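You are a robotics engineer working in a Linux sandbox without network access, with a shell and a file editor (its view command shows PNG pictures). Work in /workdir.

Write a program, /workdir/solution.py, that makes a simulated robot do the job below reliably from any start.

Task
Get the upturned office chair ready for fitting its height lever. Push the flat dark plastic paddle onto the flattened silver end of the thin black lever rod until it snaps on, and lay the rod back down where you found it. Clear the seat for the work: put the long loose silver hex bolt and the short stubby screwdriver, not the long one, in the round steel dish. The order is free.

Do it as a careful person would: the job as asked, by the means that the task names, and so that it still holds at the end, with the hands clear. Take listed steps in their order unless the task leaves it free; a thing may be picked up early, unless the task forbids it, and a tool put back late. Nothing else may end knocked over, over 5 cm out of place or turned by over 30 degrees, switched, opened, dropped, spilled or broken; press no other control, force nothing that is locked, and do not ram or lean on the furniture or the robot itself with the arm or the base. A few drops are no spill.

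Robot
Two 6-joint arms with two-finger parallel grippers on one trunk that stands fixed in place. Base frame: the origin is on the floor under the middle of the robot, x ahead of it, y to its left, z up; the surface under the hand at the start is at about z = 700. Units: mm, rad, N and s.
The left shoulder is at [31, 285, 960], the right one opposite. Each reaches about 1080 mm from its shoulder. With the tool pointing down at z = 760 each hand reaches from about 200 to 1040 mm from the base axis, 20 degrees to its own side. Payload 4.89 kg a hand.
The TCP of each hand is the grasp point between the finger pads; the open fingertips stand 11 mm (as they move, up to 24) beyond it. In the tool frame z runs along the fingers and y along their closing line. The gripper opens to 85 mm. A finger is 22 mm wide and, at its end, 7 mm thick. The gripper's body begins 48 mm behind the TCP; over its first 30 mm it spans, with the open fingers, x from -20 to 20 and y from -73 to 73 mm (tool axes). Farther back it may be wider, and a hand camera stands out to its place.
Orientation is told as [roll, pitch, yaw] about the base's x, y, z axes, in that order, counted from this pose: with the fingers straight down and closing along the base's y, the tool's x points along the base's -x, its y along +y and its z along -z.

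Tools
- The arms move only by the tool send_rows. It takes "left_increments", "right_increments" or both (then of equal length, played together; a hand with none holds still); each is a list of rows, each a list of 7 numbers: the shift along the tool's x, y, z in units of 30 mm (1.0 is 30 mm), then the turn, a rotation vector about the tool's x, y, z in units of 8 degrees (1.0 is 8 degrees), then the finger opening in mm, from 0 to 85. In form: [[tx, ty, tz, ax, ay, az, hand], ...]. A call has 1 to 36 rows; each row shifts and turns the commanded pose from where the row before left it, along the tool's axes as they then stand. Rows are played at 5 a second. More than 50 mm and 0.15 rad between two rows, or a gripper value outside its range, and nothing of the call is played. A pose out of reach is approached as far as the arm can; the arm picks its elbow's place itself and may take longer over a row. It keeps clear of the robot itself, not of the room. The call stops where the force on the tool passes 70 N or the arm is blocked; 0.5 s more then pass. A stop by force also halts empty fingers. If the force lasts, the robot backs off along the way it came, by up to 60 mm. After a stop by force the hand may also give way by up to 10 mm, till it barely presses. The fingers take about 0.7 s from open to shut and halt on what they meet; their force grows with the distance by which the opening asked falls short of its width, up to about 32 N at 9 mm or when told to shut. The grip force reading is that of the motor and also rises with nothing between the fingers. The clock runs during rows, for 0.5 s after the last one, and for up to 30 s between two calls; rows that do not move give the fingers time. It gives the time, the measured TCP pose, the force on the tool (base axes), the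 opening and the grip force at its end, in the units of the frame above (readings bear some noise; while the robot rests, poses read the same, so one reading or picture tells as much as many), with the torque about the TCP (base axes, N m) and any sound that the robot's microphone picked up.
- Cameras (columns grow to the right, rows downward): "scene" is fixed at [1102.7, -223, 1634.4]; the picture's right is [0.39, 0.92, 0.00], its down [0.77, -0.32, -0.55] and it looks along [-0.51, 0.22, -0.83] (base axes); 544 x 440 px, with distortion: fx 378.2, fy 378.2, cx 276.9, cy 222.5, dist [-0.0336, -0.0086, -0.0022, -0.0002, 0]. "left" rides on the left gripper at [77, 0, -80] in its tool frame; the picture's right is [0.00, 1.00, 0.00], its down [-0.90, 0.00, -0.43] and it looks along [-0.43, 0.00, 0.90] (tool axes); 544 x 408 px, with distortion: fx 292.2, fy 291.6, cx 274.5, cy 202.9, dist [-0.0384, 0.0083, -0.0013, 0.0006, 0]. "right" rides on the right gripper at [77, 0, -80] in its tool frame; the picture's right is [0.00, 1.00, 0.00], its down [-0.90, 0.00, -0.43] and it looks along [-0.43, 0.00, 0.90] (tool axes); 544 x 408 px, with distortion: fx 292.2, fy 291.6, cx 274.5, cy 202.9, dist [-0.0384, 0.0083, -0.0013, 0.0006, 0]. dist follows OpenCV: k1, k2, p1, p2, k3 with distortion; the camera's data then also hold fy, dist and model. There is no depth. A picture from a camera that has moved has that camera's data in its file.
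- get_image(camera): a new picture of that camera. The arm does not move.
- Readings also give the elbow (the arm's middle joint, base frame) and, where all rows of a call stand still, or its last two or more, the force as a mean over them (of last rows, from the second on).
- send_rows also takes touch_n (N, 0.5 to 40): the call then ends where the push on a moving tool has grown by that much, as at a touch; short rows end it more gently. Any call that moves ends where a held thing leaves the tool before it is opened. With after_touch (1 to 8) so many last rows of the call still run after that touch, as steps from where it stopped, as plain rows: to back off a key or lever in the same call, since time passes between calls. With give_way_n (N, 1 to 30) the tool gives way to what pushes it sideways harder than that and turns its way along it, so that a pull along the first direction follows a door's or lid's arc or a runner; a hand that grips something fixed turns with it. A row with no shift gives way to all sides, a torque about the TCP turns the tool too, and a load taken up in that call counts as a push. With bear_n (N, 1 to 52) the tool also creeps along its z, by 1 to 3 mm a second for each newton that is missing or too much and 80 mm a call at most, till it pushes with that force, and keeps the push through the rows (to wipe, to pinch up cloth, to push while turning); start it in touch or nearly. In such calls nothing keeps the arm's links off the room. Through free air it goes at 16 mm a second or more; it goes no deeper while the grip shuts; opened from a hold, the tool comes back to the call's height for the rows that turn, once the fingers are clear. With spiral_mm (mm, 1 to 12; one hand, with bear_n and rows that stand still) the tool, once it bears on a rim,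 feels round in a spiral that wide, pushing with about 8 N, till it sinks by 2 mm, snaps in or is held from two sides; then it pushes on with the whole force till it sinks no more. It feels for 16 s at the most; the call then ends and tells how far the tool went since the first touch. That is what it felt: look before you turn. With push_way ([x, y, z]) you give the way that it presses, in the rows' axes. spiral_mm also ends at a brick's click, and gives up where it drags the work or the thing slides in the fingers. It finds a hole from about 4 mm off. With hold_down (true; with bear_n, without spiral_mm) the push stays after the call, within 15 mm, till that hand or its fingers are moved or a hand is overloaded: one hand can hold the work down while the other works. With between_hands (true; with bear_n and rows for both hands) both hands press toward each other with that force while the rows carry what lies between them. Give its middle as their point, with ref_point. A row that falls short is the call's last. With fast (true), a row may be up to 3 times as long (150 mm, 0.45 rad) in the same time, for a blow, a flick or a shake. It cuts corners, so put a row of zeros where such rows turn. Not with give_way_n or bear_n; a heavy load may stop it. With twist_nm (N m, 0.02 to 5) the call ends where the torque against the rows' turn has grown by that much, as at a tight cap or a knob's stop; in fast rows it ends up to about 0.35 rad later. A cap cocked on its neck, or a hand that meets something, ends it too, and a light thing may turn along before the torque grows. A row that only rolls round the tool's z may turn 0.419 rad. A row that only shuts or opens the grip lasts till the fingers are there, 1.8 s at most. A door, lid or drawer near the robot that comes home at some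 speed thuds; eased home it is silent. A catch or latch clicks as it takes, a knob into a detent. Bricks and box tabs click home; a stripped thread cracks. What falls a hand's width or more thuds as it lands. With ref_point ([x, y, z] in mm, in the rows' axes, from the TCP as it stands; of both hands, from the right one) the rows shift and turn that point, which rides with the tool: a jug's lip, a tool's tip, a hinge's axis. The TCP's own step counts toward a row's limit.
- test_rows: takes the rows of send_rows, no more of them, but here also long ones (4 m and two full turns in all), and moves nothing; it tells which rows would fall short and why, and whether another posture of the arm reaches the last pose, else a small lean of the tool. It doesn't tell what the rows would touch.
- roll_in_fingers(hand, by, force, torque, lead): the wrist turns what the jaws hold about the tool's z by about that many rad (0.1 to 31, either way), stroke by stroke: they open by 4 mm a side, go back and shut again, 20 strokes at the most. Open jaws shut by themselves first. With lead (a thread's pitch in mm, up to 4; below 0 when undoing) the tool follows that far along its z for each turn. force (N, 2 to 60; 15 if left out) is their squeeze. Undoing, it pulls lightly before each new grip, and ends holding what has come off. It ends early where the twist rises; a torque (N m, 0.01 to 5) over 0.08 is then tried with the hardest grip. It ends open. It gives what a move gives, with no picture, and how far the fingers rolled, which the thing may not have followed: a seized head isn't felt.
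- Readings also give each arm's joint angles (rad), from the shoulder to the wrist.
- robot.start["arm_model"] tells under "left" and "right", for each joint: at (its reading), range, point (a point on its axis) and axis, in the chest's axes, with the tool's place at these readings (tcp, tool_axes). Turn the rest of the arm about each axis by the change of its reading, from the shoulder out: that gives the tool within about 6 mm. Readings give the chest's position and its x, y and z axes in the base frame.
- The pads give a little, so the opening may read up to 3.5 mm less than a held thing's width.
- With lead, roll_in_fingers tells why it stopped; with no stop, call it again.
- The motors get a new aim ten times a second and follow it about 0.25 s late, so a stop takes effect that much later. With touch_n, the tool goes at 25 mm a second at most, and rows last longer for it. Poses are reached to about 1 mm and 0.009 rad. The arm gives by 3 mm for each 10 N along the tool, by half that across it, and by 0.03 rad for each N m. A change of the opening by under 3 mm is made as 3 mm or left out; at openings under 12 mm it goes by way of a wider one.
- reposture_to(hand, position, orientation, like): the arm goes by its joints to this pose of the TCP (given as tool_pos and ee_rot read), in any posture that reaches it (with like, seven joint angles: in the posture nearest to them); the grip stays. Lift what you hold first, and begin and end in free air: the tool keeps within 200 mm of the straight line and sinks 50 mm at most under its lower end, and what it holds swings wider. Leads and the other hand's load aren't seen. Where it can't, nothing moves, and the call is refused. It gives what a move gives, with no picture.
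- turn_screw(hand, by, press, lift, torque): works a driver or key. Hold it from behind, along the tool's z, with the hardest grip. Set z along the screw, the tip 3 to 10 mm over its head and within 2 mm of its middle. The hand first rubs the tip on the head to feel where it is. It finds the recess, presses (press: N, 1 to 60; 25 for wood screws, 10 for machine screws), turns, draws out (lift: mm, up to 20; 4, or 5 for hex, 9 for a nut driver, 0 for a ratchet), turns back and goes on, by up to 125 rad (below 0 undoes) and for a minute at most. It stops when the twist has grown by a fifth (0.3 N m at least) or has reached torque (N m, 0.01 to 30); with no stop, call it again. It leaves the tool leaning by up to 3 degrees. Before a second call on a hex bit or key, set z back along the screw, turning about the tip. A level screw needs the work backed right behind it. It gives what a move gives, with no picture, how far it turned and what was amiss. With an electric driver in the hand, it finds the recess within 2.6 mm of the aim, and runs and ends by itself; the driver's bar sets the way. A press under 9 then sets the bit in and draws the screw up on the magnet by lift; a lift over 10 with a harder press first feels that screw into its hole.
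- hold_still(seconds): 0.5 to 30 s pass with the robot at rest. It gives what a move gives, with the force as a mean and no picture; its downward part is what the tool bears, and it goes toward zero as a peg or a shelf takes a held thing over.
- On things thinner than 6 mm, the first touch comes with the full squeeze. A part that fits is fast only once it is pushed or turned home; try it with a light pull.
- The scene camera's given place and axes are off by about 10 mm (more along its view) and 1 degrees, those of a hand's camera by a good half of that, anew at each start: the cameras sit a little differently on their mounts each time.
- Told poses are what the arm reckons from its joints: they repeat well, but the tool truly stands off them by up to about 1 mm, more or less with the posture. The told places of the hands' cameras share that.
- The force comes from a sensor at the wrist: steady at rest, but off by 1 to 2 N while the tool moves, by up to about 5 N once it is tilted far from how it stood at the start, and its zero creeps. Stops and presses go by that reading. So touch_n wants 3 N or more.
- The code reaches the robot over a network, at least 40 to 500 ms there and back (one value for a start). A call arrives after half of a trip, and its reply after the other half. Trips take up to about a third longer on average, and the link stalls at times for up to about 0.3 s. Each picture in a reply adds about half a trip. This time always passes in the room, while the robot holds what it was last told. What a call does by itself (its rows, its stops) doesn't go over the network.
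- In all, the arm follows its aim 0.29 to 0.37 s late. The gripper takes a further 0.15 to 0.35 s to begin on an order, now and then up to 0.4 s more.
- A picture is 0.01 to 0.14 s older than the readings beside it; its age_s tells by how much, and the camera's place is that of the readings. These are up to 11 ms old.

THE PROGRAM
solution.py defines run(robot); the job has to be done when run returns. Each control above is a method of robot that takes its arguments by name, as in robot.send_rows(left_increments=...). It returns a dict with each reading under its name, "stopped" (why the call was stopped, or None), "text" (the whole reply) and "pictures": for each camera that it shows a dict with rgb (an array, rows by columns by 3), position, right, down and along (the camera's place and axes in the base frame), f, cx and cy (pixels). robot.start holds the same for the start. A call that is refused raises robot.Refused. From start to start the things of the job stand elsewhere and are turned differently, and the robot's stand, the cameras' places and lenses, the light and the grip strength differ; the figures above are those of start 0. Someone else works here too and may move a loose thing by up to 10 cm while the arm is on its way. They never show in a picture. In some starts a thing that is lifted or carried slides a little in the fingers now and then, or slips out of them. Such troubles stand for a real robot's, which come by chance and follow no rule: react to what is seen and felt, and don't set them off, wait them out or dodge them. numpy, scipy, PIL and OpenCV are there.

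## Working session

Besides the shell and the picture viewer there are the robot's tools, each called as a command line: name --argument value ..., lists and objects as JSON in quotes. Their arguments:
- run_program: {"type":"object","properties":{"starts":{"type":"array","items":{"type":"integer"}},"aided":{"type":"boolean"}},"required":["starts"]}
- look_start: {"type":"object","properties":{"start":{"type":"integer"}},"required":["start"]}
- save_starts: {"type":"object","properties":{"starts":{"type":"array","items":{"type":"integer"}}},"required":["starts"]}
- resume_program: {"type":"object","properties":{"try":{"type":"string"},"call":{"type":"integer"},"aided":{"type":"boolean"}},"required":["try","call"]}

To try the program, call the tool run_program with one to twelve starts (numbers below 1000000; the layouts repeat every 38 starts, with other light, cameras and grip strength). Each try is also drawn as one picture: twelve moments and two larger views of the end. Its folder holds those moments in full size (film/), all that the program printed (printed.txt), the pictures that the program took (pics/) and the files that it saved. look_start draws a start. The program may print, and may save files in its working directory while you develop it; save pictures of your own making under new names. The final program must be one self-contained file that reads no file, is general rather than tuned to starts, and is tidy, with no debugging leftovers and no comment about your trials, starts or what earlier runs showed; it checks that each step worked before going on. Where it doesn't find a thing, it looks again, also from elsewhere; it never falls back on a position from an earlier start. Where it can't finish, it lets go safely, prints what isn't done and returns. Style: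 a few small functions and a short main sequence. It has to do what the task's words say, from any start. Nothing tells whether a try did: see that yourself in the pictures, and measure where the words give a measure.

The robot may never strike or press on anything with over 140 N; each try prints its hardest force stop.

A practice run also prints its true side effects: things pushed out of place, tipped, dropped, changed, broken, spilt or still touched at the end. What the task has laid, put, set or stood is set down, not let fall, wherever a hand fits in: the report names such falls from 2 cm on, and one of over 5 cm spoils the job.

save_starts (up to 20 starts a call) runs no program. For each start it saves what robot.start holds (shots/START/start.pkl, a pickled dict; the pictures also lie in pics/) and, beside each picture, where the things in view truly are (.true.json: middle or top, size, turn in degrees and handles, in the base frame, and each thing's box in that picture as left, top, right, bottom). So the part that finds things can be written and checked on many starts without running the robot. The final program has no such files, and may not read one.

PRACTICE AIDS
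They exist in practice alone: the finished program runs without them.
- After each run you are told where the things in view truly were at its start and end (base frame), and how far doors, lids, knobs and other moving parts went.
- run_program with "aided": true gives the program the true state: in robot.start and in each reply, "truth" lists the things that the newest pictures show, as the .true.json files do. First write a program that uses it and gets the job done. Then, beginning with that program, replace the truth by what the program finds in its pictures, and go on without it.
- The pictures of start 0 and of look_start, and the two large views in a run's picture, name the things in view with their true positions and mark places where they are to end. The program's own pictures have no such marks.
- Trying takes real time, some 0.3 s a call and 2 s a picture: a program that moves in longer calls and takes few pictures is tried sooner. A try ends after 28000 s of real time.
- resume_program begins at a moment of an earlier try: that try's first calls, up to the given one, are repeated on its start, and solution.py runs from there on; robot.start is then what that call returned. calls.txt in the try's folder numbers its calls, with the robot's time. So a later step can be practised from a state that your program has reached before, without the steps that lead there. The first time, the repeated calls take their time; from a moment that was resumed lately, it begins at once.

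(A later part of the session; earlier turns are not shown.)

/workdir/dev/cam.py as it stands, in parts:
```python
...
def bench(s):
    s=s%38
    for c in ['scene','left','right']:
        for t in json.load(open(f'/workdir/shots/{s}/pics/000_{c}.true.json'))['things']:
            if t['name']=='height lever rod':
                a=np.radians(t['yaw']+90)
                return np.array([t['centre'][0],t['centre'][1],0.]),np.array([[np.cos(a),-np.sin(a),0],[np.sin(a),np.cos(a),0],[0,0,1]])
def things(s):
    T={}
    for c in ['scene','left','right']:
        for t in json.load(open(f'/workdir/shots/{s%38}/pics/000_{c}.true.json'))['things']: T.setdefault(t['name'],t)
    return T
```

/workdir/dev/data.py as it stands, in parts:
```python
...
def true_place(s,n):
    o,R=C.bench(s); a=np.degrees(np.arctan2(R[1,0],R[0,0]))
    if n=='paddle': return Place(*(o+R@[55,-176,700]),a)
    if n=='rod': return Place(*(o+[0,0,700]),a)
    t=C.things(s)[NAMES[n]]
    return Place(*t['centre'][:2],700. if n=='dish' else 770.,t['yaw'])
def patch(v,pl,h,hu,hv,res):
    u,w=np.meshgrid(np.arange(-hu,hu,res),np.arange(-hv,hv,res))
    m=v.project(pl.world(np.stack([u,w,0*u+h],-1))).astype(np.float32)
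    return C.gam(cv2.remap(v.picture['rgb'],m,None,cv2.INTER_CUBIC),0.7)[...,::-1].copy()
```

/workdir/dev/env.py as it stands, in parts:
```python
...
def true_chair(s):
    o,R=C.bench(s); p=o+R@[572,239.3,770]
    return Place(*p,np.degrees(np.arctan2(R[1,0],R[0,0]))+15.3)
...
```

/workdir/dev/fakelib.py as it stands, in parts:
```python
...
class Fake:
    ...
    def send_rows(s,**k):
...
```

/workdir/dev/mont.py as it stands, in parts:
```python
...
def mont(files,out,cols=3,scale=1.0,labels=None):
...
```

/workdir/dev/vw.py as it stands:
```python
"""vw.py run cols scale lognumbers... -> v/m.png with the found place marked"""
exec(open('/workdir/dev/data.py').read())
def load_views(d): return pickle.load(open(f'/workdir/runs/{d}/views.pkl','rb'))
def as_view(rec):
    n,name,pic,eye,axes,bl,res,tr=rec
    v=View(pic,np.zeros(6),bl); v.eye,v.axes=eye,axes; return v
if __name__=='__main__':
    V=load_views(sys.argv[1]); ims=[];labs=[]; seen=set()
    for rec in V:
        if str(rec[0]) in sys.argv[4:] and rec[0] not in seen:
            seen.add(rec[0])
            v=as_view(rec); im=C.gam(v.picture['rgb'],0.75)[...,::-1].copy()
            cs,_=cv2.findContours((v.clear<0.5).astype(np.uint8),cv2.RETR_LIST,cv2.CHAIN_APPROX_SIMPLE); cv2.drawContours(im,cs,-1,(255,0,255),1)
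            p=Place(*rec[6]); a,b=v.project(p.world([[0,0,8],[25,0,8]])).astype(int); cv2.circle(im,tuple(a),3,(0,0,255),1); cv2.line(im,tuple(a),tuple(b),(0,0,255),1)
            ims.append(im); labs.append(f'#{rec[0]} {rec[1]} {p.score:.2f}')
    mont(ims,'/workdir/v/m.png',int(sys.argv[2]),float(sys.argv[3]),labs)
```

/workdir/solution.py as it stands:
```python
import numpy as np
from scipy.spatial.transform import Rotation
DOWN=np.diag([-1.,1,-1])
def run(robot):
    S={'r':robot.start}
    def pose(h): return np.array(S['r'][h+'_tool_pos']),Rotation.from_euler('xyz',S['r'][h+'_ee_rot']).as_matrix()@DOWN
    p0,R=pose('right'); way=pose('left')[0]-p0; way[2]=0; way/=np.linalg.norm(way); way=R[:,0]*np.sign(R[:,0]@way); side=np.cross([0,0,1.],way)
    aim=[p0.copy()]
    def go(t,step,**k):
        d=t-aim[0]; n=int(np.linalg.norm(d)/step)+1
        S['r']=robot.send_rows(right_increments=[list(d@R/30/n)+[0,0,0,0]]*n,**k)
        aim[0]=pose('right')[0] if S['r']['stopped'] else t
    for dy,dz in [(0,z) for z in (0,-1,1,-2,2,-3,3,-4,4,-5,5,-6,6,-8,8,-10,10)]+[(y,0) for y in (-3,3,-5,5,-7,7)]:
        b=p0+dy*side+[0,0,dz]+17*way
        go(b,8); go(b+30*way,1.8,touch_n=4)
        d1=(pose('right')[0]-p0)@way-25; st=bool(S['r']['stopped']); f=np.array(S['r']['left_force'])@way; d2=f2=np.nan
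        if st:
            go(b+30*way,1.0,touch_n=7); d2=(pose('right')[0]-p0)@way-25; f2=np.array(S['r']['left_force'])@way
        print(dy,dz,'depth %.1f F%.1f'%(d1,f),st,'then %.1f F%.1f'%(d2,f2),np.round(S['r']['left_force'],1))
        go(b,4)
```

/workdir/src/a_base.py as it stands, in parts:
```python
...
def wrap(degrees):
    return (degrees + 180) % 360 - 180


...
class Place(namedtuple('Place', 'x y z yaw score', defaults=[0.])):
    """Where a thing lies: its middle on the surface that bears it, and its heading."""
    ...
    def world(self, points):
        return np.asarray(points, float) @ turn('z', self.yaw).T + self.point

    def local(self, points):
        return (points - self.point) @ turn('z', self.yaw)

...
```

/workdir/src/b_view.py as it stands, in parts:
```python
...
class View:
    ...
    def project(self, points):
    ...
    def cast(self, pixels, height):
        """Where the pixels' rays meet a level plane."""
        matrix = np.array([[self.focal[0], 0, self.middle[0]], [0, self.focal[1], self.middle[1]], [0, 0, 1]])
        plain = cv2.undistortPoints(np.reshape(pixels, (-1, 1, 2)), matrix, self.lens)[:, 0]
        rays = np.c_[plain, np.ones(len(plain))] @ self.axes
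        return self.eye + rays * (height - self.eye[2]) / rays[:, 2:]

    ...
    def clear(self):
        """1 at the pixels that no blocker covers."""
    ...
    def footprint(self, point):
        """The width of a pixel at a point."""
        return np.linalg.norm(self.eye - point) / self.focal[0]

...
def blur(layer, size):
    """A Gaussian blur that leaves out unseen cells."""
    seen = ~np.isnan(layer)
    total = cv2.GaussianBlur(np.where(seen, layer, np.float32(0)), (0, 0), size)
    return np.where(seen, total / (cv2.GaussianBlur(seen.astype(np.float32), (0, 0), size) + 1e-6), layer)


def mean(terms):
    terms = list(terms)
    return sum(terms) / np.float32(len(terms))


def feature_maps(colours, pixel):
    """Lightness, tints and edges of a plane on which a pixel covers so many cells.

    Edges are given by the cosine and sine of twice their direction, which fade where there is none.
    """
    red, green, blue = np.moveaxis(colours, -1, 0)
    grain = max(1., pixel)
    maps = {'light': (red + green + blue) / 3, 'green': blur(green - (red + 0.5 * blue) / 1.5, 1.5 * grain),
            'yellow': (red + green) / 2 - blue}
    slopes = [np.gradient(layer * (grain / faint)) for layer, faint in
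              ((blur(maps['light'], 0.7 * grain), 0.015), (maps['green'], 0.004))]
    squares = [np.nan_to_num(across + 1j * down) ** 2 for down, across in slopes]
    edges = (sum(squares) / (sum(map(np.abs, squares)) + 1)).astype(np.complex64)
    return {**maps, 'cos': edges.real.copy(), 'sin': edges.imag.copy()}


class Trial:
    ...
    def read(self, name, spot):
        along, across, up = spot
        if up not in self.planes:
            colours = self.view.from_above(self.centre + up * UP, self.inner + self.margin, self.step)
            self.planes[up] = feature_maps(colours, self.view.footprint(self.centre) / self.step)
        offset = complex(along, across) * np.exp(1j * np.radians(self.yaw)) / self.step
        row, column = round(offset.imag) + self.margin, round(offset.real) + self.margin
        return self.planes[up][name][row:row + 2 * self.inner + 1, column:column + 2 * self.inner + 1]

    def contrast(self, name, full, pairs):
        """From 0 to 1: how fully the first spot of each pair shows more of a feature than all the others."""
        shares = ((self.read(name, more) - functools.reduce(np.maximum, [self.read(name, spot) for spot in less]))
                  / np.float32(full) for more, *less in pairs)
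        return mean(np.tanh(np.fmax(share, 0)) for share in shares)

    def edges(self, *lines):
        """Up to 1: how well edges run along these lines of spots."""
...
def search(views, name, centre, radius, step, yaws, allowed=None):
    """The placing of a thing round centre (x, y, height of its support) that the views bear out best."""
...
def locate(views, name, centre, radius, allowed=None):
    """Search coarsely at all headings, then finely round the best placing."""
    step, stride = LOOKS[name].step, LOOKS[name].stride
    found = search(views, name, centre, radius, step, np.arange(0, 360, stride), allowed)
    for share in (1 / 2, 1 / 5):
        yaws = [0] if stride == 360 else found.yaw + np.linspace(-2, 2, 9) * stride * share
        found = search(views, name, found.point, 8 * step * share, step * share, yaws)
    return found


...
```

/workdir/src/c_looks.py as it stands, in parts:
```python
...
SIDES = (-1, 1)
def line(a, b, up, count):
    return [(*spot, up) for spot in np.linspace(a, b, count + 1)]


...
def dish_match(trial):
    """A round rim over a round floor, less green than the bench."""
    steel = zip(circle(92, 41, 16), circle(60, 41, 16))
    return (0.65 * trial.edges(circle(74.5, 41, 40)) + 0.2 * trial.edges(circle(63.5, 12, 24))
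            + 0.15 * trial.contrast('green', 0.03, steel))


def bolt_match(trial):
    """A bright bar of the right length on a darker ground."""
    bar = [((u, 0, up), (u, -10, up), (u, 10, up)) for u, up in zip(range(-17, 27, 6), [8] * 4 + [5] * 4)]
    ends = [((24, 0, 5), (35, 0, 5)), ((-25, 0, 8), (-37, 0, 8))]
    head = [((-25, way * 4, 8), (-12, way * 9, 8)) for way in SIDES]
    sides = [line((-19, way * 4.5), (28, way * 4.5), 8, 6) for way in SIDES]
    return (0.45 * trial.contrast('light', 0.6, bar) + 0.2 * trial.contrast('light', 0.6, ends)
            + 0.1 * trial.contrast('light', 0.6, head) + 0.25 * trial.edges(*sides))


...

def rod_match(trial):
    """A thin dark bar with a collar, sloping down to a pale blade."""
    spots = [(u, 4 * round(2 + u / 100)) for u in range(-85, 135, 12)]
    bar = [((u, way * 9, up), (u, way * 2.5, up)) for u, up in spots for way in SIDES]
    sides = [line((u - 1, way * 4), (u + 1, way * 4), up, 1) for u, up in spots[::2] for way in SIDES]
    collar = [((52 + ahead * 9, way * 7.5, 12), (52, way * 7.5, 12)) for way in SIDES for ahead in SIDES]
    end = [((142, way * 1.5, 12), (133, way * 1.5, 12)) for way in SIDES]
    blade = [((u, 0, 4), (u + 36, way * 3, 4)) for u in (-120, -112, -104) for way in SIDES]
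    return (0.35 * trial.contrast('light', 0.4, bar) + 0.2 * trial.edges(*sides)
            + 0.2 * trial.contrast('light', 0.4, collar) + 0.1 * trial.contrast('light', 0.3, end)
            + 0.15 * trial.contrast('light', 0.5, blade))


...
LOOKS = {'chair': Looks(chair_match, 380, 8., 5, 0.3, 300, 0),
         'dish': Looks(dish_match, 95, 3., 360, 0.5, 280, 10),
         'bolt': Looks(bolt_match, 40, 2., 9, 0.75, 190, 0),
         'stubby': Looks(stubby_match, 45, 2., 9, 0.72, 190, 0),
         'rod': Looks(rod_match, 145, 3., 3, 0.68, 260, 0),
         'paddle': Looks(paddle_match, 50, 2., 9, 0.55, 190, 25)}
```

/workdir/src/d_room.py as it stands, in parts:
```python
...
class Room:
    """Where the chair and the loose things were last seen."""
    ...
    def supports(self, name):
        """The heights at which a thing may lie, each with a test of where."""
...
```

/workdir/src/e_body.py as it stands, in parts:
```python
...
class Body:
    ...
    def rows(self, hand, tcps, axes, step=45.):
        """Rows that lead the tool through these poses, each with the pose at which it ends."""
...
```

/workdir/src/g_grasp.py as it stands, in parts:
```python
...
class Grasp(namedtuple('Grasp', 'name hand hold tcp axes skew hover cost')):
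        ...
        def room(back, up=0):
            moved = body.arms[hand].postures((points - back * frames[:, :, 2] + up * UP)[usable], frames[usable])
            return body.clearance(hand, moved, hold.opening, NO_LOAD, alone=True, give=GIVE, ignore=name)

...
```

resume_program --try "014_start38" --call 162 --aided true

```text
start 38: the program ran to its end; ended at 527 s after 74 calls; force stops 0; side effects: height lever was pushed out of place; lever paddle is still touched; height lever is still touched; picture: runs/015_start38/film.png
truly, at the start (base frame, mm): height lever rod middle [386.0, -124.0, 708.0], turned -90.0 degrees; hex bolt middle [845.0, 163.0, 779.0], turned 5.0 degrees; steel parts dish middle [470.0, 249.0, 721.0], turned 42.0 degrees; stubby screwdriver middle [976.0, -78.0, 786.0], turned -105.0 degrees; castor middle [693.0, 190.0, 1229.0], turned -90.0 degrees; third castor wheel middle [693.0, 187.0, 1245.0], turned to -0.0 degrees (shut 0.0, open 360.0); worn castor middle [791.0, -124.0, 1229.0], turned -90.0 degrees; worn castor wheel middle [791.0, -127.0, 1245.0], turned to -0.0 degrees (shut 0.0, open 360.0); tilt tension knob middle [935.0, 197.0, 864.0], turned to 720.0 degrees (shut 0.0, open 2160.0); near left plate screw middle [857.0, 196.0, 767.0], turned -75.0 degrees; gas lift column middle [958.0, 115.0, 1090.0], slid to 69.2 (shut 0.0, open 100.0); gas lift socket middle [950.0, 143.0, 849.0], turned to -0.0 degrees (shut 0.0, open 12.0); five-star base middle [958.0, 115.0, 1168.0], turned to -0.0 degrees (shut 0.0, open 360.0); sponge middle [595.0, -410.0, 716.0]; lever keeper screw middle [916.0, 86.0, 792.0], turned to 0.0 degrees (shut 0.0, open 1080.0); keeper tab washer middle [919.0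, 89.0, 789.0], turned to -0.0 degrees (shut 0.0, open 180.0)
truly, at the end (base frame, mm): height lever rod middle [555.0, -135.0, 727.0], turned -71.0 degrees; hex bolt middle [466.0, 227.0, 723.0], turned -151.0 degrees; steel parts dish middle [470.0, 249.0, 721.0], turned 42.0 degrees; stubby screwdriver middle [476.0, 264.0, 730.0], turned -15.0 degrees; lever paddle middle [380.0, -190.0, 730.0], turned -70.0 degrees; tool drawer middle [467.0, 64.0, 591.0], slid to 0.0 (shut 0.0, open 330.0); sponge middle [595.0, -410.0, 716.0]; cross-head screwdriver middle [853.0, -294.0, 711.0], turned -22.0 degrees; near right plate screw middle [910.0, 3.0, 767.0], turned -75.0 degrees
truly, parts that move: third castor wheel turns from 0 (shut) to 360 (open) degrees: -0 at the start, -0 to -0 on the way, -0 at the end; worn castor wheel turns from 0 (shut) to 360 (open) degrees: -0 at the start, -0 to -0 on the way, 0 at the end; tilt tension knob turns from 0 (shut) to 2160 (open) degrees: 720 at the start, 720 to 720 on the way, 720 at the end; gas lift column slides from 0 (shut) to 100 (open) mm: 69.2 at the start, 69.2 to 69.4 on the way, 69.4 at the end; gas lift socket turns from 0 (shut) to 12 (open) degrees: -0 at the start, -0 to -0 on the way, -0 at the end; five-star base turns from 0 (shut) to 360 (open) degrees: -0 at the start, -0 to -0 on the way, -0 at the end; lever keeper screw turns from 0 (shut) to 1080 (open) degrees: 0 at the start, 0 to 0 on the way, 0 at the end; keeper tab washer turns from 0 (shut) to 180 (open) degrees: -0 at the start, -0 to -0 on the way, -0 at the end
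0 0 depth 19.4 F0.7 True then 20.6 F4.2 [ 3.8  1.7 -0.6]
0 -1 depth 23.2 F0.1 False then nan Fnan [ 0.1  0.1 -1. ]
0 1 depth 23.8 F0.4 False then nan Fnan [ 0.3  0.3 -0.6]
0 -2 depth 24.6 F0.2 False then nan Fnan [ 0.1  0.2 -1.1]
0 2 depth 26.1 F-0.3 False then nan Fnan [-0.3  0.  -0.6]
0 -3 depth 4.2 F0.1 True then 7.1 F0.3 [ 0.2  0.3 -1.2]
0 3 depth 9.0 F-0.0 True then 21.7 F0.2 [ 0.1  0.3 -0.3]
0 -4 depth 9.8 F0.6 True then 12.7 F0.4 [ 0.3  0.3 -1.6]
0 4 depth 22.5 F0.0 False then nan Fnan [-0.1  0.3 -0.4]
0 -5 depth 14.7 F0.4 True then 20.9 F0.2 [ 0.3 -0.2 -0.5]
0 5 depth 22.2 F0.0 False then nan Fnan [ 0.   0.1 -1.3]
0 -6 depth 23.2 F0.3 False then nan Fnan [ 0.2  0.2 -1.2]
0 6 depth 24.1 F0.1 False then nan Fnan [ 0.1 -0.1 -1.4]
0 -8 depth 25.3 F-0.0 False then nan Fnan [ 0.  -0.1 -1.2]
0 8 depth 26.6 F0.2 False then nan Fnan [ 0.2 -0.1  0. ]
0 -10 depth 27.4 F0.1 False then nan Fnan [ 0.   0.2 -0.9]
0 10 depth 28.3 F0.2 False then nan Fnan [ 0.2 -0.1  0.1]
-3 0 depth 29.1 F0.6 False then nan Fnan [0.6 0.2 0.6]
3 0 depth 30.7 F-0.2 False then nan Fnan [-0.1 -0.2 -0.5]
-5 0 depth 31.4 F0.3 False then nan Fnan [ 0.1  0.5 -0.7]
5 0 depth 32.2 F-0.2 False then nan Fnan [-0.3  0.2 -1.3]
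-7 0 depth 33.8 F-0.2 False then nan Fnan [-0.3  0.2 -0.3]
7 0 depth 34.4 F0.0 False then nan Fnan [-0.1  0.3 -0.4]
```

```bash
cd /workdir && cat > dev/peck.py <<'EOF'
import numpy as np
from scipy.spatial.transform import Rotation
DOWN=np.diag([-1.,1,-1])
np.set_printoptions(precision=1,suppress=True)
def run(robot):
    S={'r':robot.start}
    def pose(h): return np.array(S['r'][h+'_tool_pos']),Rotation.from_euler('xyz',S['r'][h+'_ee_rot']).as_matrix()@DOWN
    p0,R=pose('right'); way=pose('left')[0]-p0; way[2]=0; way/=np.linalg.norm(way); way=R[:,0]*np.sign(R[:,0]@way); side=np.cross([0,0,1.],way)
    F=np.array([way,side,[0,0,1]]); l0=pose('left')[0]
    def rel(): return F@(pose('right')[0]-p0)-[25,0,0]
    def go(t,step,**k):
        d=t-pose('right')[0]; n=int(np.linalg.norm(d)/step)+1
        S['r']=robot.send_rows(right_increments=[list(d@R/30/n)+[0,0,0,0]]*n,**k)
    def truth():
        T={t['name']:t for t in robot.get_image(camera='right')['truth']}; a,b=T['height lever rod'],T['lever paddle']
        return F@(np.array(b['centre'])-a['centre'])+[174.5,0,0],a['tilt'],b['tilt']
    for dy,dz in [(0,z) for z in (0,-3,3,-4,4,-5,5,-6,6,-8,8)]+[(y,0) for y in (-4,4,-6,6)]:
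        b=p0+dy*side+[0,0,dz]+17*way
        go(b,8); r0=rel(); go(b+30*way,1.8,touch_n=4)
        r1=rel(); st=bool(S['r']['stopped']); r2=''
        if st:
            go(b+30*way,1.0,touch_n=7); r2=(rel(),bool(S['r']['stopped']))
        print(dy,dz,r0,r1,st,r2,F@S['r']['left_force'],*truth())
        go(b,4)
EOF
cp dev/peck.py solution.py
```

```text
(no output)
```

resume_program --try "014_start38" --call 162 --aided true

```text
start 38: the program ran to its end; ended at 467 s after 63 calls; force stops 0; side effects: height lever was pushed out of place; lever paddle is still touched; height lever is still touched; picture: runs/016_start38/film.png
truly, at the start (base frame, mm): height lever rod middle [386.0, -124.0, 708.0], turned -90.0 degrees; hex bolt middle [845.0, 163.0, 779.0], turned 5.0 degrees; steel parts dish middle [470.0, 249.0, 721.0], turned 42.0 degrees; stubby screwdriver middle [976.0, -78.0, 786.0], turned -105.0 degrees; castor middle [693.0, 190.0, 1229.0], turned -90.0 degrees; third castor wheel middle [693.0, 187.0, 1245.0], turned to -0.0 degrees (shut 0.0, open 360.0); worn castor middle [791.0, -124.0, 1229.0], turned -90.0 degrees; worn castor wheel middle [791.0, -127.0, 1245.0], turned to -0.0 degrees (shut 0.0, open 360.0); tilt tension knob middle [935.0, 197.0, 864.0], turned to 720.0 degrees (shut 0.0, open 2160.0); near left plate screw middle [857.0, 196.0, 767.0], turned -75.0 degrees; gas lift column middle [958.0, 115.0, 1090.0], slid to 69.2 (shut 0.0, open 100.0); gas lift socket middle [950.0, 143.0, 849.0], turned to -0.0 degrees (shut 0.0, open 12.0); five-star base middle [958.0, 115.0, 1168.0], turned to -0.0 degrees (shut 0.0, open 360.0); sponge middle [595.0, -410.0, 716.0]; lever keeper screw middle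 [916.0, 86.0, 792.0], turned to 0.0 degrees (shut 0.0, open 1080.0); keeper tab washer middle [919.0, 89.0, 789.0], turned to -0.0 degrees (shut 0.0, open 180.0)
truly, at the end (base frame, mm): height lever rod middle [553.0, -135.0, 730.0], turned -69.0 degrees; hex bolt middle [466.0, 227.0, 723.0], turned -151.0 degrees; steel parts dish middle [470.0, 249.0, 721.0], turned 42.0 degrees; stubby screwdriver middle [476.0, 264.0, 730.0], turned -15.0 degrees; lever paddle middle [368.0, -196.0, 729.0], turned -70.0 degrees; tool drawer middle [467.0, 64.0, 591.0], slid to 0.0 (shut 0.0, open 330.0); sponge middle [595.0, -410.0, 716.0]; cross-head screwdriver middle [853.0, -294.0, 711.0], turned -22.0 degrees; parts drawer middle [467.0, -470.0, 591.0], slid to 0.0 (shut 0.0, open 330.0); near right plate screw middle [910.0, 3.0, 767.0], turned -75.0 degrees
truly, parts that move: third castor wheel turns from 0 (shut) to 360 (open) degrees: -0 at the start, -0 to -0 on the way, -0 at the end; worn castor wheel turns from 0 (shut) to 360 (open) degrees: -0 at the start, -0 to -0 on the way, -0 at the end; tilt tension knob turns from 0 (shut) to 2160 (open) degrees: 720 at the start, 720 to 720 on the way, 720 at the end; gas lift column slides from 0 (shut) to 100 (open) mm: 69.2 at the start, 69.2 to 69.2 on the way, 69.2 at the end; gas lift socket turns from 0 (shut) to 12 (open) degrees: -0 at the start, -0 to -0 on the way, -0 at the end; five-star base turns from 0 (shut) to 360 (open) degrees: -0 at the start, -0 to -0 on the way, -0 at the end; lever keeper screw turns from 0 (shut) to 1080 (open) degrees: 0 at the start, 0 to 0 on the way, 0 at the end; keeper tab washer turns from 0 (shut) to 180 (open) degrees: -0 at the start, -0 to -0 on the way, -0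 at the end
0 0 [-7.5 -0.5 -0.4] [21.4 -0.1 -0.2] False  [0.3 0.5 0. ] [19.2 -1.   1. ] 90 90
0 -3 [-8.7  0.5 -3.1] [22.6  0.8 -2.7] False  [ 0.   0.3 -1.6] [20.5 -0.4 -2. ] 90 90
0 3 [-8.2  0.3  2.6] [2.8 0.7 2.3] True (array([5.5, 0.3, 2.3]), True) [ 0.5  0.1 -1.1] [-1.1 -1.2  3. ] 91 90
0 -4 [-7.9  0.3 -3.5] [22.  -0.3 -4.4] False  [ 2.5  0.2 -1.3] [14.8 -1.5 -3. ] 91 90
0 4 [-8.1 -0.1  4.7] [ 7.  -0.3  4.1] True (array([21.6, -0.2,  4.9]), False) [-0.3  0.2 -1.8] [13.8 -1.2  6. ] 92 90
0 -5 [-8.4  0.5 -5.2] [22.5  0.3 -5.4] False  [ 0.   0.4 -0.9] [15.1 -0.6 -5. ] 92 90
0 5 [-7.8  0.4  5.1] [23.   0.6  5. ] False  [ 0.2  0.2 -1.1] [15.  -0.6  5. ] 92 90
0 -6 [-8.1  0.  -5.6] [22.1 -0.4 -6.4] False  [ 0.1  0.4 -1.1] [14.8 -1.5 -6. ] 92 90
0 6 [-8.5 -0.1  5.6] [22.2 -0.3  5.7] False  [ 0.   0.1 -1.2] [14.7 -1.5  6. ] 92 90
0 -8 [-8.5 -0.2 -7.7] [22.  -0.2 -7.7] False  [-0.1  0.  -1.5] [13.9 -1.2 -7. ] 93 90
0 8 [-8.1  0.   8.1] [22.9 -0.1  7.9] False  [ 0.1  0.2 -0.9] [15.  -0.6  8. ] 93 90
-4 0 [-7.8 -4.2 -0.8] [ 8.1 -4.5 -1.1] True (array([11.7, -3.8, -0.3]), True) [ 0.3 -0.2 -1.2] [-0.5 -5.6  0. ] 94 90
4 0 [-8.6  4.4  0.2] [22.8  4.6  0.2] False  [-0.  -0.2 -2.6] [11.  3.  0.] 95 90
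-6 0 [-7.6 -6.  -0.5] [20.6 -6.   0.2] False  [ 0.3 -0.1 -1.7] [ 8.3 -7.7  0. ] 95 90
6 0 [-8.9  6.2 -0.5] [22.2  5.9  0.1] False  [ 0.  -0.2 -1.4] [10.4  4.3  0. ] 95 90
```

```bash
cd /workdir && cat > dev/recs.py <<'EOF'
exec(open('/workdir/dev/vw.py').read().split("if __name__")[0])
def records(pattern,name,test=lambda r,t:True):
    out=[]
    for d in sorted(glob.glob(f'/workdir/runs/{pattern}/views.pkl')):
        d=d.split('/')[-2]; seen=set()
        for r in load_views(d):
            if r[1]==name and r[7] and r[0] not in seen:
                seen.add(r[0]); c=r[7]['centre']; up={'bolt':8.5,'stubby':16}.get(name,8)
                z=min((700.,714.,770.),key=lambda z:abs(c[2]-up-z)) if name in FOR_THE_DISH else 700.
                t=Place(c[0],c[1],z,r[7]['yaw']+90*(name in('rod','lever','paddle')))
                v=as_view(r); px=v.project(t.point)
                if 30<px[0]<514 and 30<px[1]<378 and v.clear[int(px[1]),int(px[0])] and test(r,t): v.tag=f'{d[9:]}#{r[0]}'; out.append((v,t))
    return out
def err(f,t):
    d=t.local(f.point); return f'({d[0]:.0f},{d[1]:.0f},{wrap(f.yaw-t.yaw):.0f}){f.score:.2f}'
EOF
python3 - <<'EOF'
exec(open('/workdir/dev/recs.py').read())
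ims=[];labs=[]
for v,t in records('01[34]*','bolt',lambda r,t:t.z==714): ims.append(patch(v,t,20-14,60,45,0.45)); labs.append(v.tag)
for v,t in records('01[34]*','stubby',lambda r,t:t.z==714)[::3]: ims.append(patch(v,t,14,60,45,0.45)); labs.append(v.tag)
mont(ims,'v/m.png',6,1,labs)
for n in FOR_THE_DISH:
  for z in (700,714):
    print(n,z,' '.join(v.tag+err(locate([v],n,t.point,40),t) for v,t in records('01[34]*',n,lambda r,t:t.z==z)))
EOF
```

```text
bolt 700 38#57(-1,1,1)0.77 38#59(-6,1,1)0.77 38#61(-4,-0,3)0.83 38#63(-4,0,1)0.81 38#65(-6,1,1)0.85 43#59(-1,2,1)0.88 43#61(2,2,3)0.87 43#63(-1,2,2)0.83 43#65(-1,2,2)0.89 43#67(-7,1,1)0.85 47#66(1,1,5)0.87 47#68(1,2,6)0.81 56#59(-3,0,1)0.86 56#61(-4,0,1)0.89 56#63(1,-0,4)0.87 56#65(0,1,1)0.91 56#67(2,1,2)0.82 56#133(-3,3,4)0.80 56#135(-5,2,3)0.82 64#60(0,0,-0)0.89 64#62(-2,0,-0)0.89 64#64(0,0,-1)0.84 64#66(-3,-0,1)0.90 64#69(1,1,1)0.87 67#59(-1,1,2)0.85 67#61(-3,1,1)0.81 67#63(-2,0,1)0.86 67#65(-2,1,2)0.85 67#67(2,1,1)0.85 67#130(-0,2,6)0.80 67#132(3,3,3)0.84
bolt 714 38#81(-24,-21,-149)0.43 38#83(8,1,-177)0.51 38#85(14,2,3)0.42 38#138(-15,-38,-39)0.57 38#140(3,-1,-176)0.62 43#99(44,14,-49)0.49 43#101(48,18,128)0.72 64#85(-2,0,1)0.48 64#87(5,2,177)0.70 64#89(36,15,85)0.40 64#100(-3,1,-0)0.60 64#102(5,2,177)0.69
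stubby 700 38#107(-1,1,0)0.97 38#109(-3,3,-1)0.92 38#111(-5,1,0)0.98 38#113(-1,1,0)0.98 38#115(-3,1,1)0.98 53#72(-2,-0,0)0.95 53#74(-5,-0,1)0.94 53#76(-4,0,3)0.87 53#78(-2,-0,0)0.96 53#80(-4,-0,1)0.94 54#69(-0,-1,-0)0.92 54#71(1,1,-3)0.92 54#73(3,-1,-1)0.85 54#75(1,-1,-1)0.95 54#77(5,-1,-0)0.88 56#97(0,1,-0)0.93 56#99(-1,-0,1)0.92 56#101(1,-0,-1)0.92 56#103(1,0,0)0.93 56#105(6,-0,-1)0.89 67#98(-1,0,1)0.95 67#100(2,-1,1)0.91 67#103(-2,2,-2)0.89 67#105(-3,-1,1)0.97 67#108(4,0,1)0.87
stubby 714 38#132(-1,-3,-6)0.73 38#134(-4,3,-2)0.93 38#136(-4,3,8)0.47 53#96(-1,-1,0)0.63 53#98(1,-3,3)0.92 53#100(-7,-2,1)0.70 54#93(1,-0,0)0.77 54#95(-2,-4,-4)0.67 54#97(-2,-4,-4)0.76 56#127(-2,-2,-1)0.87 56#129(1,-5,-3)0.66 56#131(-2,3,11)0.65 67#124(-1,-1,-1)0.89 67#126(3,1,1)0.60 67#128(1,-4,-2)0.62
```

View /workdir/v/m.png

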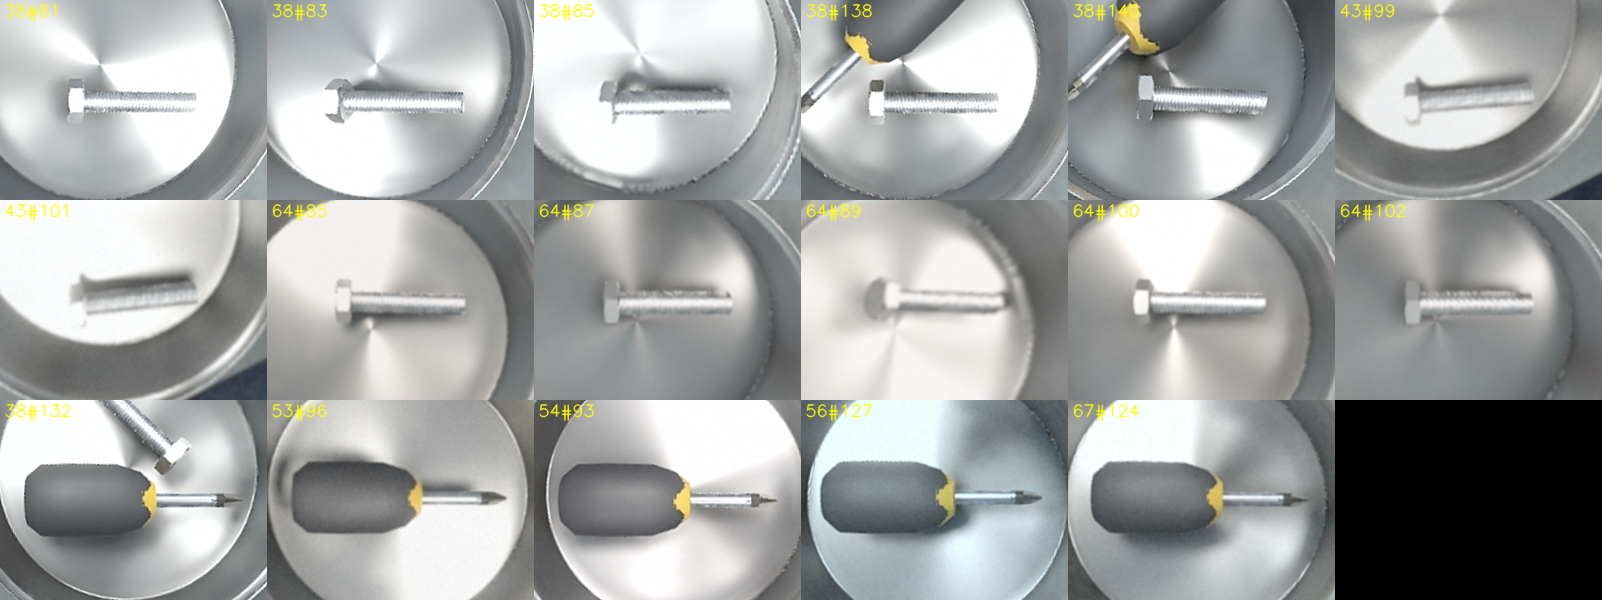

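```bash
cd /workdir && python3 - <<'EOF'
def sub(f,a,b,c=1):
    s=open(f).read(); assert a in s,(f,a); open(f,'w').write(s.replace(a,b,c))
sub('src/b_view.py','''    """Lightness, tints and edges of a plane on which a pixel covers so many cells.
''','''    """Lightness, tints, fine detail and edges of a plane on which a pixel covers so many cells.
''')
sub('src/b_view.py',"def feature_maps(colours, pixel):","def feature_maps(colours, pixel, step):")
sub('src/b_view.py',"""    slopes = [""","""    detail = np.abs(maps['light'] - blur(maps['light'], 1.5 / step))
    maps['detail'] = np.log(blur(detail, 2 / step) + 0.003)
    slopes = [""")
sub('src/b_view.py',"self.view.footprint(self.centre) / self.step)","self.view.footprint(self.centre) / self.step, self.step)")
s=open('src/c_looks.py').read()
a=s.index('def bolt_match'); b=s.index('def rod_match')
s=s[:a]+'''def steel(trial, pairs):
    """Bare steel shows as bright, except in the steel dish, where it shows by its fine detail."""
    return trial.contrast(*(('detail', 0.5) if trial.centre[2] == DISH_FLOOR else ('light', 0.5)), pairs)


def bolt_match(trial):
    """A steel bar of the right length, with a wider head."""
    bar = [((u, 0, up), (u, -11, up), (u, 11, up)) for u, up in zip(range(-14, 27, 6), [8] * 3 + [5] * 4)]
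    ends = [((25, 0, 5), (35, 0, 5)), ((-26, 0, 8), (-37, 0, 8))]
    head = [((-25, way * 7, 8), (25, way * 9, 5)) for way in SIDES]
    sides = [line((-19, way * 4.5), (28, way * 4.5), 8, 6) for way in SIDES]
    faces = [line((-29, -6), (-29, 6), 8, 2), line((29, -3), (29, 3), 5, 1)]
    return (0.4 * steel(trial, bar) + 0.2 * steel(trial, ends) + 0.1 * steel(trial, head)
            + 0.22 * trial.edges(*sides) + 0.08 * trial.edges(*faces))


def stubby_match(trial):
    """A yellow collar between a fat dark handle and a short steel shaft."""
    collar = [((8, v, 14), (-10, v, 14), (24, v, 14)) for v in (-5, 0, 5)]
    shaft = [((u, 0, 14), (u, -8, 14), (u, 8, 14)) for u in (18, 23, 28, 33)]
    handle = [line((-39, way * 16), (-5, way * 15), 16, 5) for way in SIDES]
    return 0.4 * trial.contrast('yellow', 0.4, collar) + 0.35 * steel(trial, shaft) + 0.25 * trial.edges(*handle)


'''+s[b:]
open('src/c_looks.py','w').write(s)
EOF
sed -i 's/    steel = zip(circle(92, 41, 16), circle(60, 41, 16))/    bench = zip(circle(92, 41, 16), circle(60, 41, 16))/; s/trial.contrast(.green., 0.03, steel))/trial.contrast('"'green'"', 0.03, bench))/' src/c_looks.py
cat > dev/ev.py <<'EOF'
"""ev.py name pattern [levels]: errors and rival scores"""
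exec(open('/workdir/dev/recs.py').read())
n=sys.argv[1]
for z in map(float,sys.argv[3:]):
    R=records(sys.argv[2],n,lambda r,t:t.z==z); rows=[]
    if z!=714 and len(R)>40: R=R[::len(R)//40+1]
    for v,t in R:
        f=locate([v],n,t.point+[7,4,0],40); d=t.local(f.point)
        rows.append((v.tag,d[0],d[1],wrap(f.yaw-t.yaw),f.score))
    A=np.array([r[1:] for r in rows]); ok=(np.abs(A[:,2])<20)&(np.hypot(A[:,0],A[:,1])<12)
    print(n,z,len(A),'rms',np.sqrt((A[ok,:3]**2).mean(0)),'mean',A[ok,:3].mean(0),'scores',np.percentile(A[:,3],[0,10,50,100]))
    print('   ',' '.join('%s(%.0f,%.0f,%.0f)%.2f'%r for r,o in zip(rows,ok) if not o or r[4]<LOOKS[n].sure+0.03))
EOF
python3 dev/ev.py bolt '01[34]*' 700 714 770; python3 dev/ev.py stubby '01[34]*' 700 714 770
```

```text
bolt 700.0 31 rms [2.62 1.47 2.89] mean [-0.86  1.11  2.08] scores [0.72 0.77 0.83 0.91]
    38#57(-4,1,2)0.76 38#59(-5,1,2)0.72 38#63(-1,0,3)0.77 38#65(-5,1,4)0.78 56#67(2,1,-177)0.78 56#135(-6,2,6)0.77 67#61(-2,0,3)0.77
bolt 714.0 12 rms [0.71 1.82 2.94] mean [0.2  0.92 0.82] scores [0.75 0.8  0.92 0.95]
    38#85(19,29,149)0.79 43#99(1,-3,-172)0.85 43#101(-2,-8,174)0.75 64#89(12,2,174)0.93
bolt 770.0 35 rms [2.93 1.24 2.34] mean [-0.24  0.09  1.63] scores [0.86 0.87 0.91 0.95]
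    47#41(1,-1,176)0.87 54#28(2,2,-179)0.90 54#39(0,2,-178)0.92 54#99(3,2,179)0.86 54#101(2,3,180)0.88
stubby 700.0 25 rms [2.83 1.08 1.16] mean [-0.46  0.18 -0.05] scores [0.84 0.87 0.93 0.98]
    
stubby 714.0 15 rms [1.93 1.58 2.25] mean [-0.63 -1.08  1.17] scores [0.66 0.9  0.95 0.99]
    38#136(-2,6,-23)0.66
stubby 770.0 36 rms [2.21 1.74 1.72] mean [ 0.05  0.89 -0.26] scores [0.41 0.77 0.93 0.97]
    47#63(-1,-23,-179)0.41 64#26(6,-0,-4)0.62 64#91(5,-0,-0)0.69 64#96(12,-27,0)0.50
```

```bash
cd /workdir && python3 - <<'EOF'
def sub(f,a,b,c=1):
    s=open(f).read(); assert a in s,(f,a); open(f,'w').write(s.replace(a,b,c))
sub('src/b_view.py',"""    for share in (1 / 2, 1 / 5):
        yaws = [0] if stride == 360 else found.yaw + np.linspace(-2, 2, 9) * stride * share
        found = search(views, name, found.point, 8 * step * share, step * share, yaws)
""","""    for share, flips in ((1 / 2, (0, 180)), (1 / 5, (0,))):
        yaws = [0] if stride == 360 else np.add.outer(flips, np.linspace(-2, 2, 9) * stride * share).ravel() + found.yaw
        found = search(views, name, found.point, 8 * step * share, step * share, yaws, allowed)
""")
sub('src/c_looks.py',"""    head = [((-25, way * 7, 8), (25, way * 9, 5)) for way in SIDES]
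    sides = [line((-19, way * 4.5), (28, way * 4.5), 8, 6) for way in SIDES]
    faces = [line((-29, -6), (-29, 6), 8, 2), line((29, -3), (29, 3), 5, 1)]
    return (0.4 * steel(trial, bar) + 0.2 * steel(trial, ends) + 0.1 * steel(trial, head)
            + 0.22 * trial.edges(*sides) + 0.08 * trial.edges(*faces))
""","""    head = [((-25, way * 6, 10), (25, way * 8.5, 5)) for way in SIDES]
    sides = [line((-19, way * 4.5), (28, way * 4.5), 7, 6) for way in SIDES]
    faces = [line((-29, -9), (-29, 9), 10, 3), line((29, -3), (29, 3), 5, 1)]
    faces += [line((-21.5, way * 6), (-21.5, way * 9), 10, 1) for way in SIDES]
    return (0.4 * steel(trial, bar) + 0.15 * steel(trial, ends) + 0.13 * steel(trial, head)
            + 0.2 * trial.edges(*sides) + 0.12 * trial.edges(*faces))
""")
EOF
python3 dev/ev.py bolt '01[34]*' 700 714 770
cat > dev/rival.py <<'EOF'
"""rival.py name pattern level: best false score in all stored views"""
exec(open('/workdir/dev/recs.py').read())
n=sys.argv[1]; z=float(sys.argv[3]); out=[]
for d in sorted(glob.glob(f'/workdir/runs/{sys.argv[2]}/views.pkl')):
    d=d.split('/')[-2]; s=int(d.split('start')[1])%38; V=load_views(d); seen=set(); room=Room(); room.chair=true_chair(s)
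    room.things={k:true_place(s,k) for k in('dish','rod','paddle') if k!=n}; tp=None; k=0
    for r in V:
        if r[1]=='dish' and r[7]: room.things['dish']=Place(*r[7]['centre'][:2],700,0)
        if r[1]==n and r[7]: tp=r[7]['centre']
        if r[0] in seen or tp is None: continue
        seen.add(r[0]); v=as_view(r); c=v.cast(np.array([[272.,170.]]),z)[0]
        if z==714:
            c=room.things['dish'].point+[0,0,14]; px=v.project(c)
            if not(90<px[0]<450 and 80<px[1]<280) or np.linalg.norm(v.eye-c)>330: continue
        elif (r[6][2]==770)!=(z==770): continue
        else:
            k+=1
            if k%3: continue
        al=dict(room.supports(n))[z]
        f=locate([v],n,c,60 if z==714 else 200,lambda p:al(p)&(np.hypot(p[...,0]-tp[0],p[...,1]-tp[1])>35))
        out.append((round(f.score,2),f'{d[9:]}#{r[0]}:{r[1]}',(C.bench(s)[1].T@(f.point-C.bench(s)[0]))[:2].round().tolist()))
print(n,z,len(out),sorted(out,reverse=True)[:7])
EOF
(python3 dev/rival.py bolt '014*' 700; python3 dev/rival.py stubby '014*' 700) & (python3 dev/rival.py bolt '014*' 714;  python3 dev/rival.py stubby '014*' 714; python3 dev/rival.py bolt '014*' 770); wait
```

```text
bolt 700.0 31 rms [1.53 1.47 3.08] mean [-0.41  1.13  2.39] scores [0.73 0.75 0.8  0.91]
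    38#57(-1,1,3)0.75 38#59(-2,1,3)0.73 38#61(-2,1,-0)0.77 38#63(-1,0,2)0.77 38#65(-3,1,4)0.76 43#67(-2,2,-1)0.77 56#67(11,1,-178)0.74 56#133(-1,3,5)0.73 56#135(-3,2,7)0.75 67#67(3,1,-178)0.77
bolt 714.0 12 rms [3.26 1.64 3.19] mean [1.74 0.79 0.4 ] scores [0.68 0.8  0.88 0.95]
    38#140(4,-39,139)0.80 43#99(5,-4,-173)0.80 43#101(-19,19,-174)0.68 64#89(9,2,174)0.92
bolt 770.0 35 rms [2.86 1.2  2.54] mean [-0.4   0.22  1.78] scores [0.8  0.85 0.89 0.95]
    
bolt 714.0 53 [(0.9, '56#133:bolt', [-15.0, 302.0]), (0.88, '54#93:stubby', [-6.0, 147.0]), (0.88, '38#134:stubby', [58.0, 382.0]), (0.87, '38#138:bolt', [56.0, 385.0]), (0.86, '54#95:stubby', [23.0, 144.0]), (0.86, '53#100:stubby', [67.0, 369.0]), (0.86, '38#132:stubby', [67.0, 410.0])]
stubby 714.0 53 [(0.54, '38#140:bolt', [86.0, 426.0]), (0.53, '38#134:stubby', [85.0, 425.0]), (0.51, '54#97:stubby', [-29.0, 159.0]), (0.51, '54#32:dish', [-19.0, 70.0]), (0.5, '67#128:stubby', [58.0, 358.0]), (0.5, '64#89:bolt', [-37.0, 388.0]), (0.5, '56#35:dish', [4.0, 311.0])]
bolt 770.0 12 [(0.67, '47#59:stubby', [724.0, 122.0]), (0.61, '53#43:bolt', [488.0, 305.0]), (0.59, '47#41:bolt', [486.0, 480.0]), (0.57, '38#41:bolt', [667.0, 473.0]), (0.54, '67#43:bolt', [358.0, 454.0]), (0.54, '64#96:stubby', [718.0, 68.0]), (0.53, '54#99:bolt', [330.0, 389.0])]
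bolt 700.0 63 [(0.86, '64#33:dish', [-100.0, 293.0]), (0.81, '53#153:lever', [-109.0, 132.0]), (0.79, '64#153:lever', [-109.0, 112.0]), (0.79, '56#116:dish', [-3.0, 220.0]), (0.77, '54#77:stubby', [-101.0, 225.0]), (0.76, '67#126:stubby', [68.0, 249.0]), (0.75, '54#95:stubby', [-76.0, 169.0])]
stubby 700.0 63 [(0.62, '54#77:stubby', [-100.0, 201.0]), (0.61, '67#126:stubby', [95.0, 526.0]), (0.61, '64#85:bolt', [40.0, 539.0]), (0.61, '53#153:lever', [-116.0, 139.0]), (0.61, '38#184:lever', [-98.0, -220.0]), (0.59, '64#153:lever', [-98.0, 92.0]), (0.58, '56#35:dish', [-95.0, 295.0])]
```

```bash
cd /workdir && python3 - <<'EOF'
exec(open('/workdir/dev/recs.py').read())
ims=[];labs=[]
for v,t in records('014*','lever')[::2]: ims.append(patch(v,t._replace(x=t.world([-20,0,0])[0],y=t.world([-20,0,0])[1]),10,180,40,0.7)); labs.append(v.tag)
mont(ims,'v/m.png',3,1,labs)
EOF
```

```text
(no output)
```

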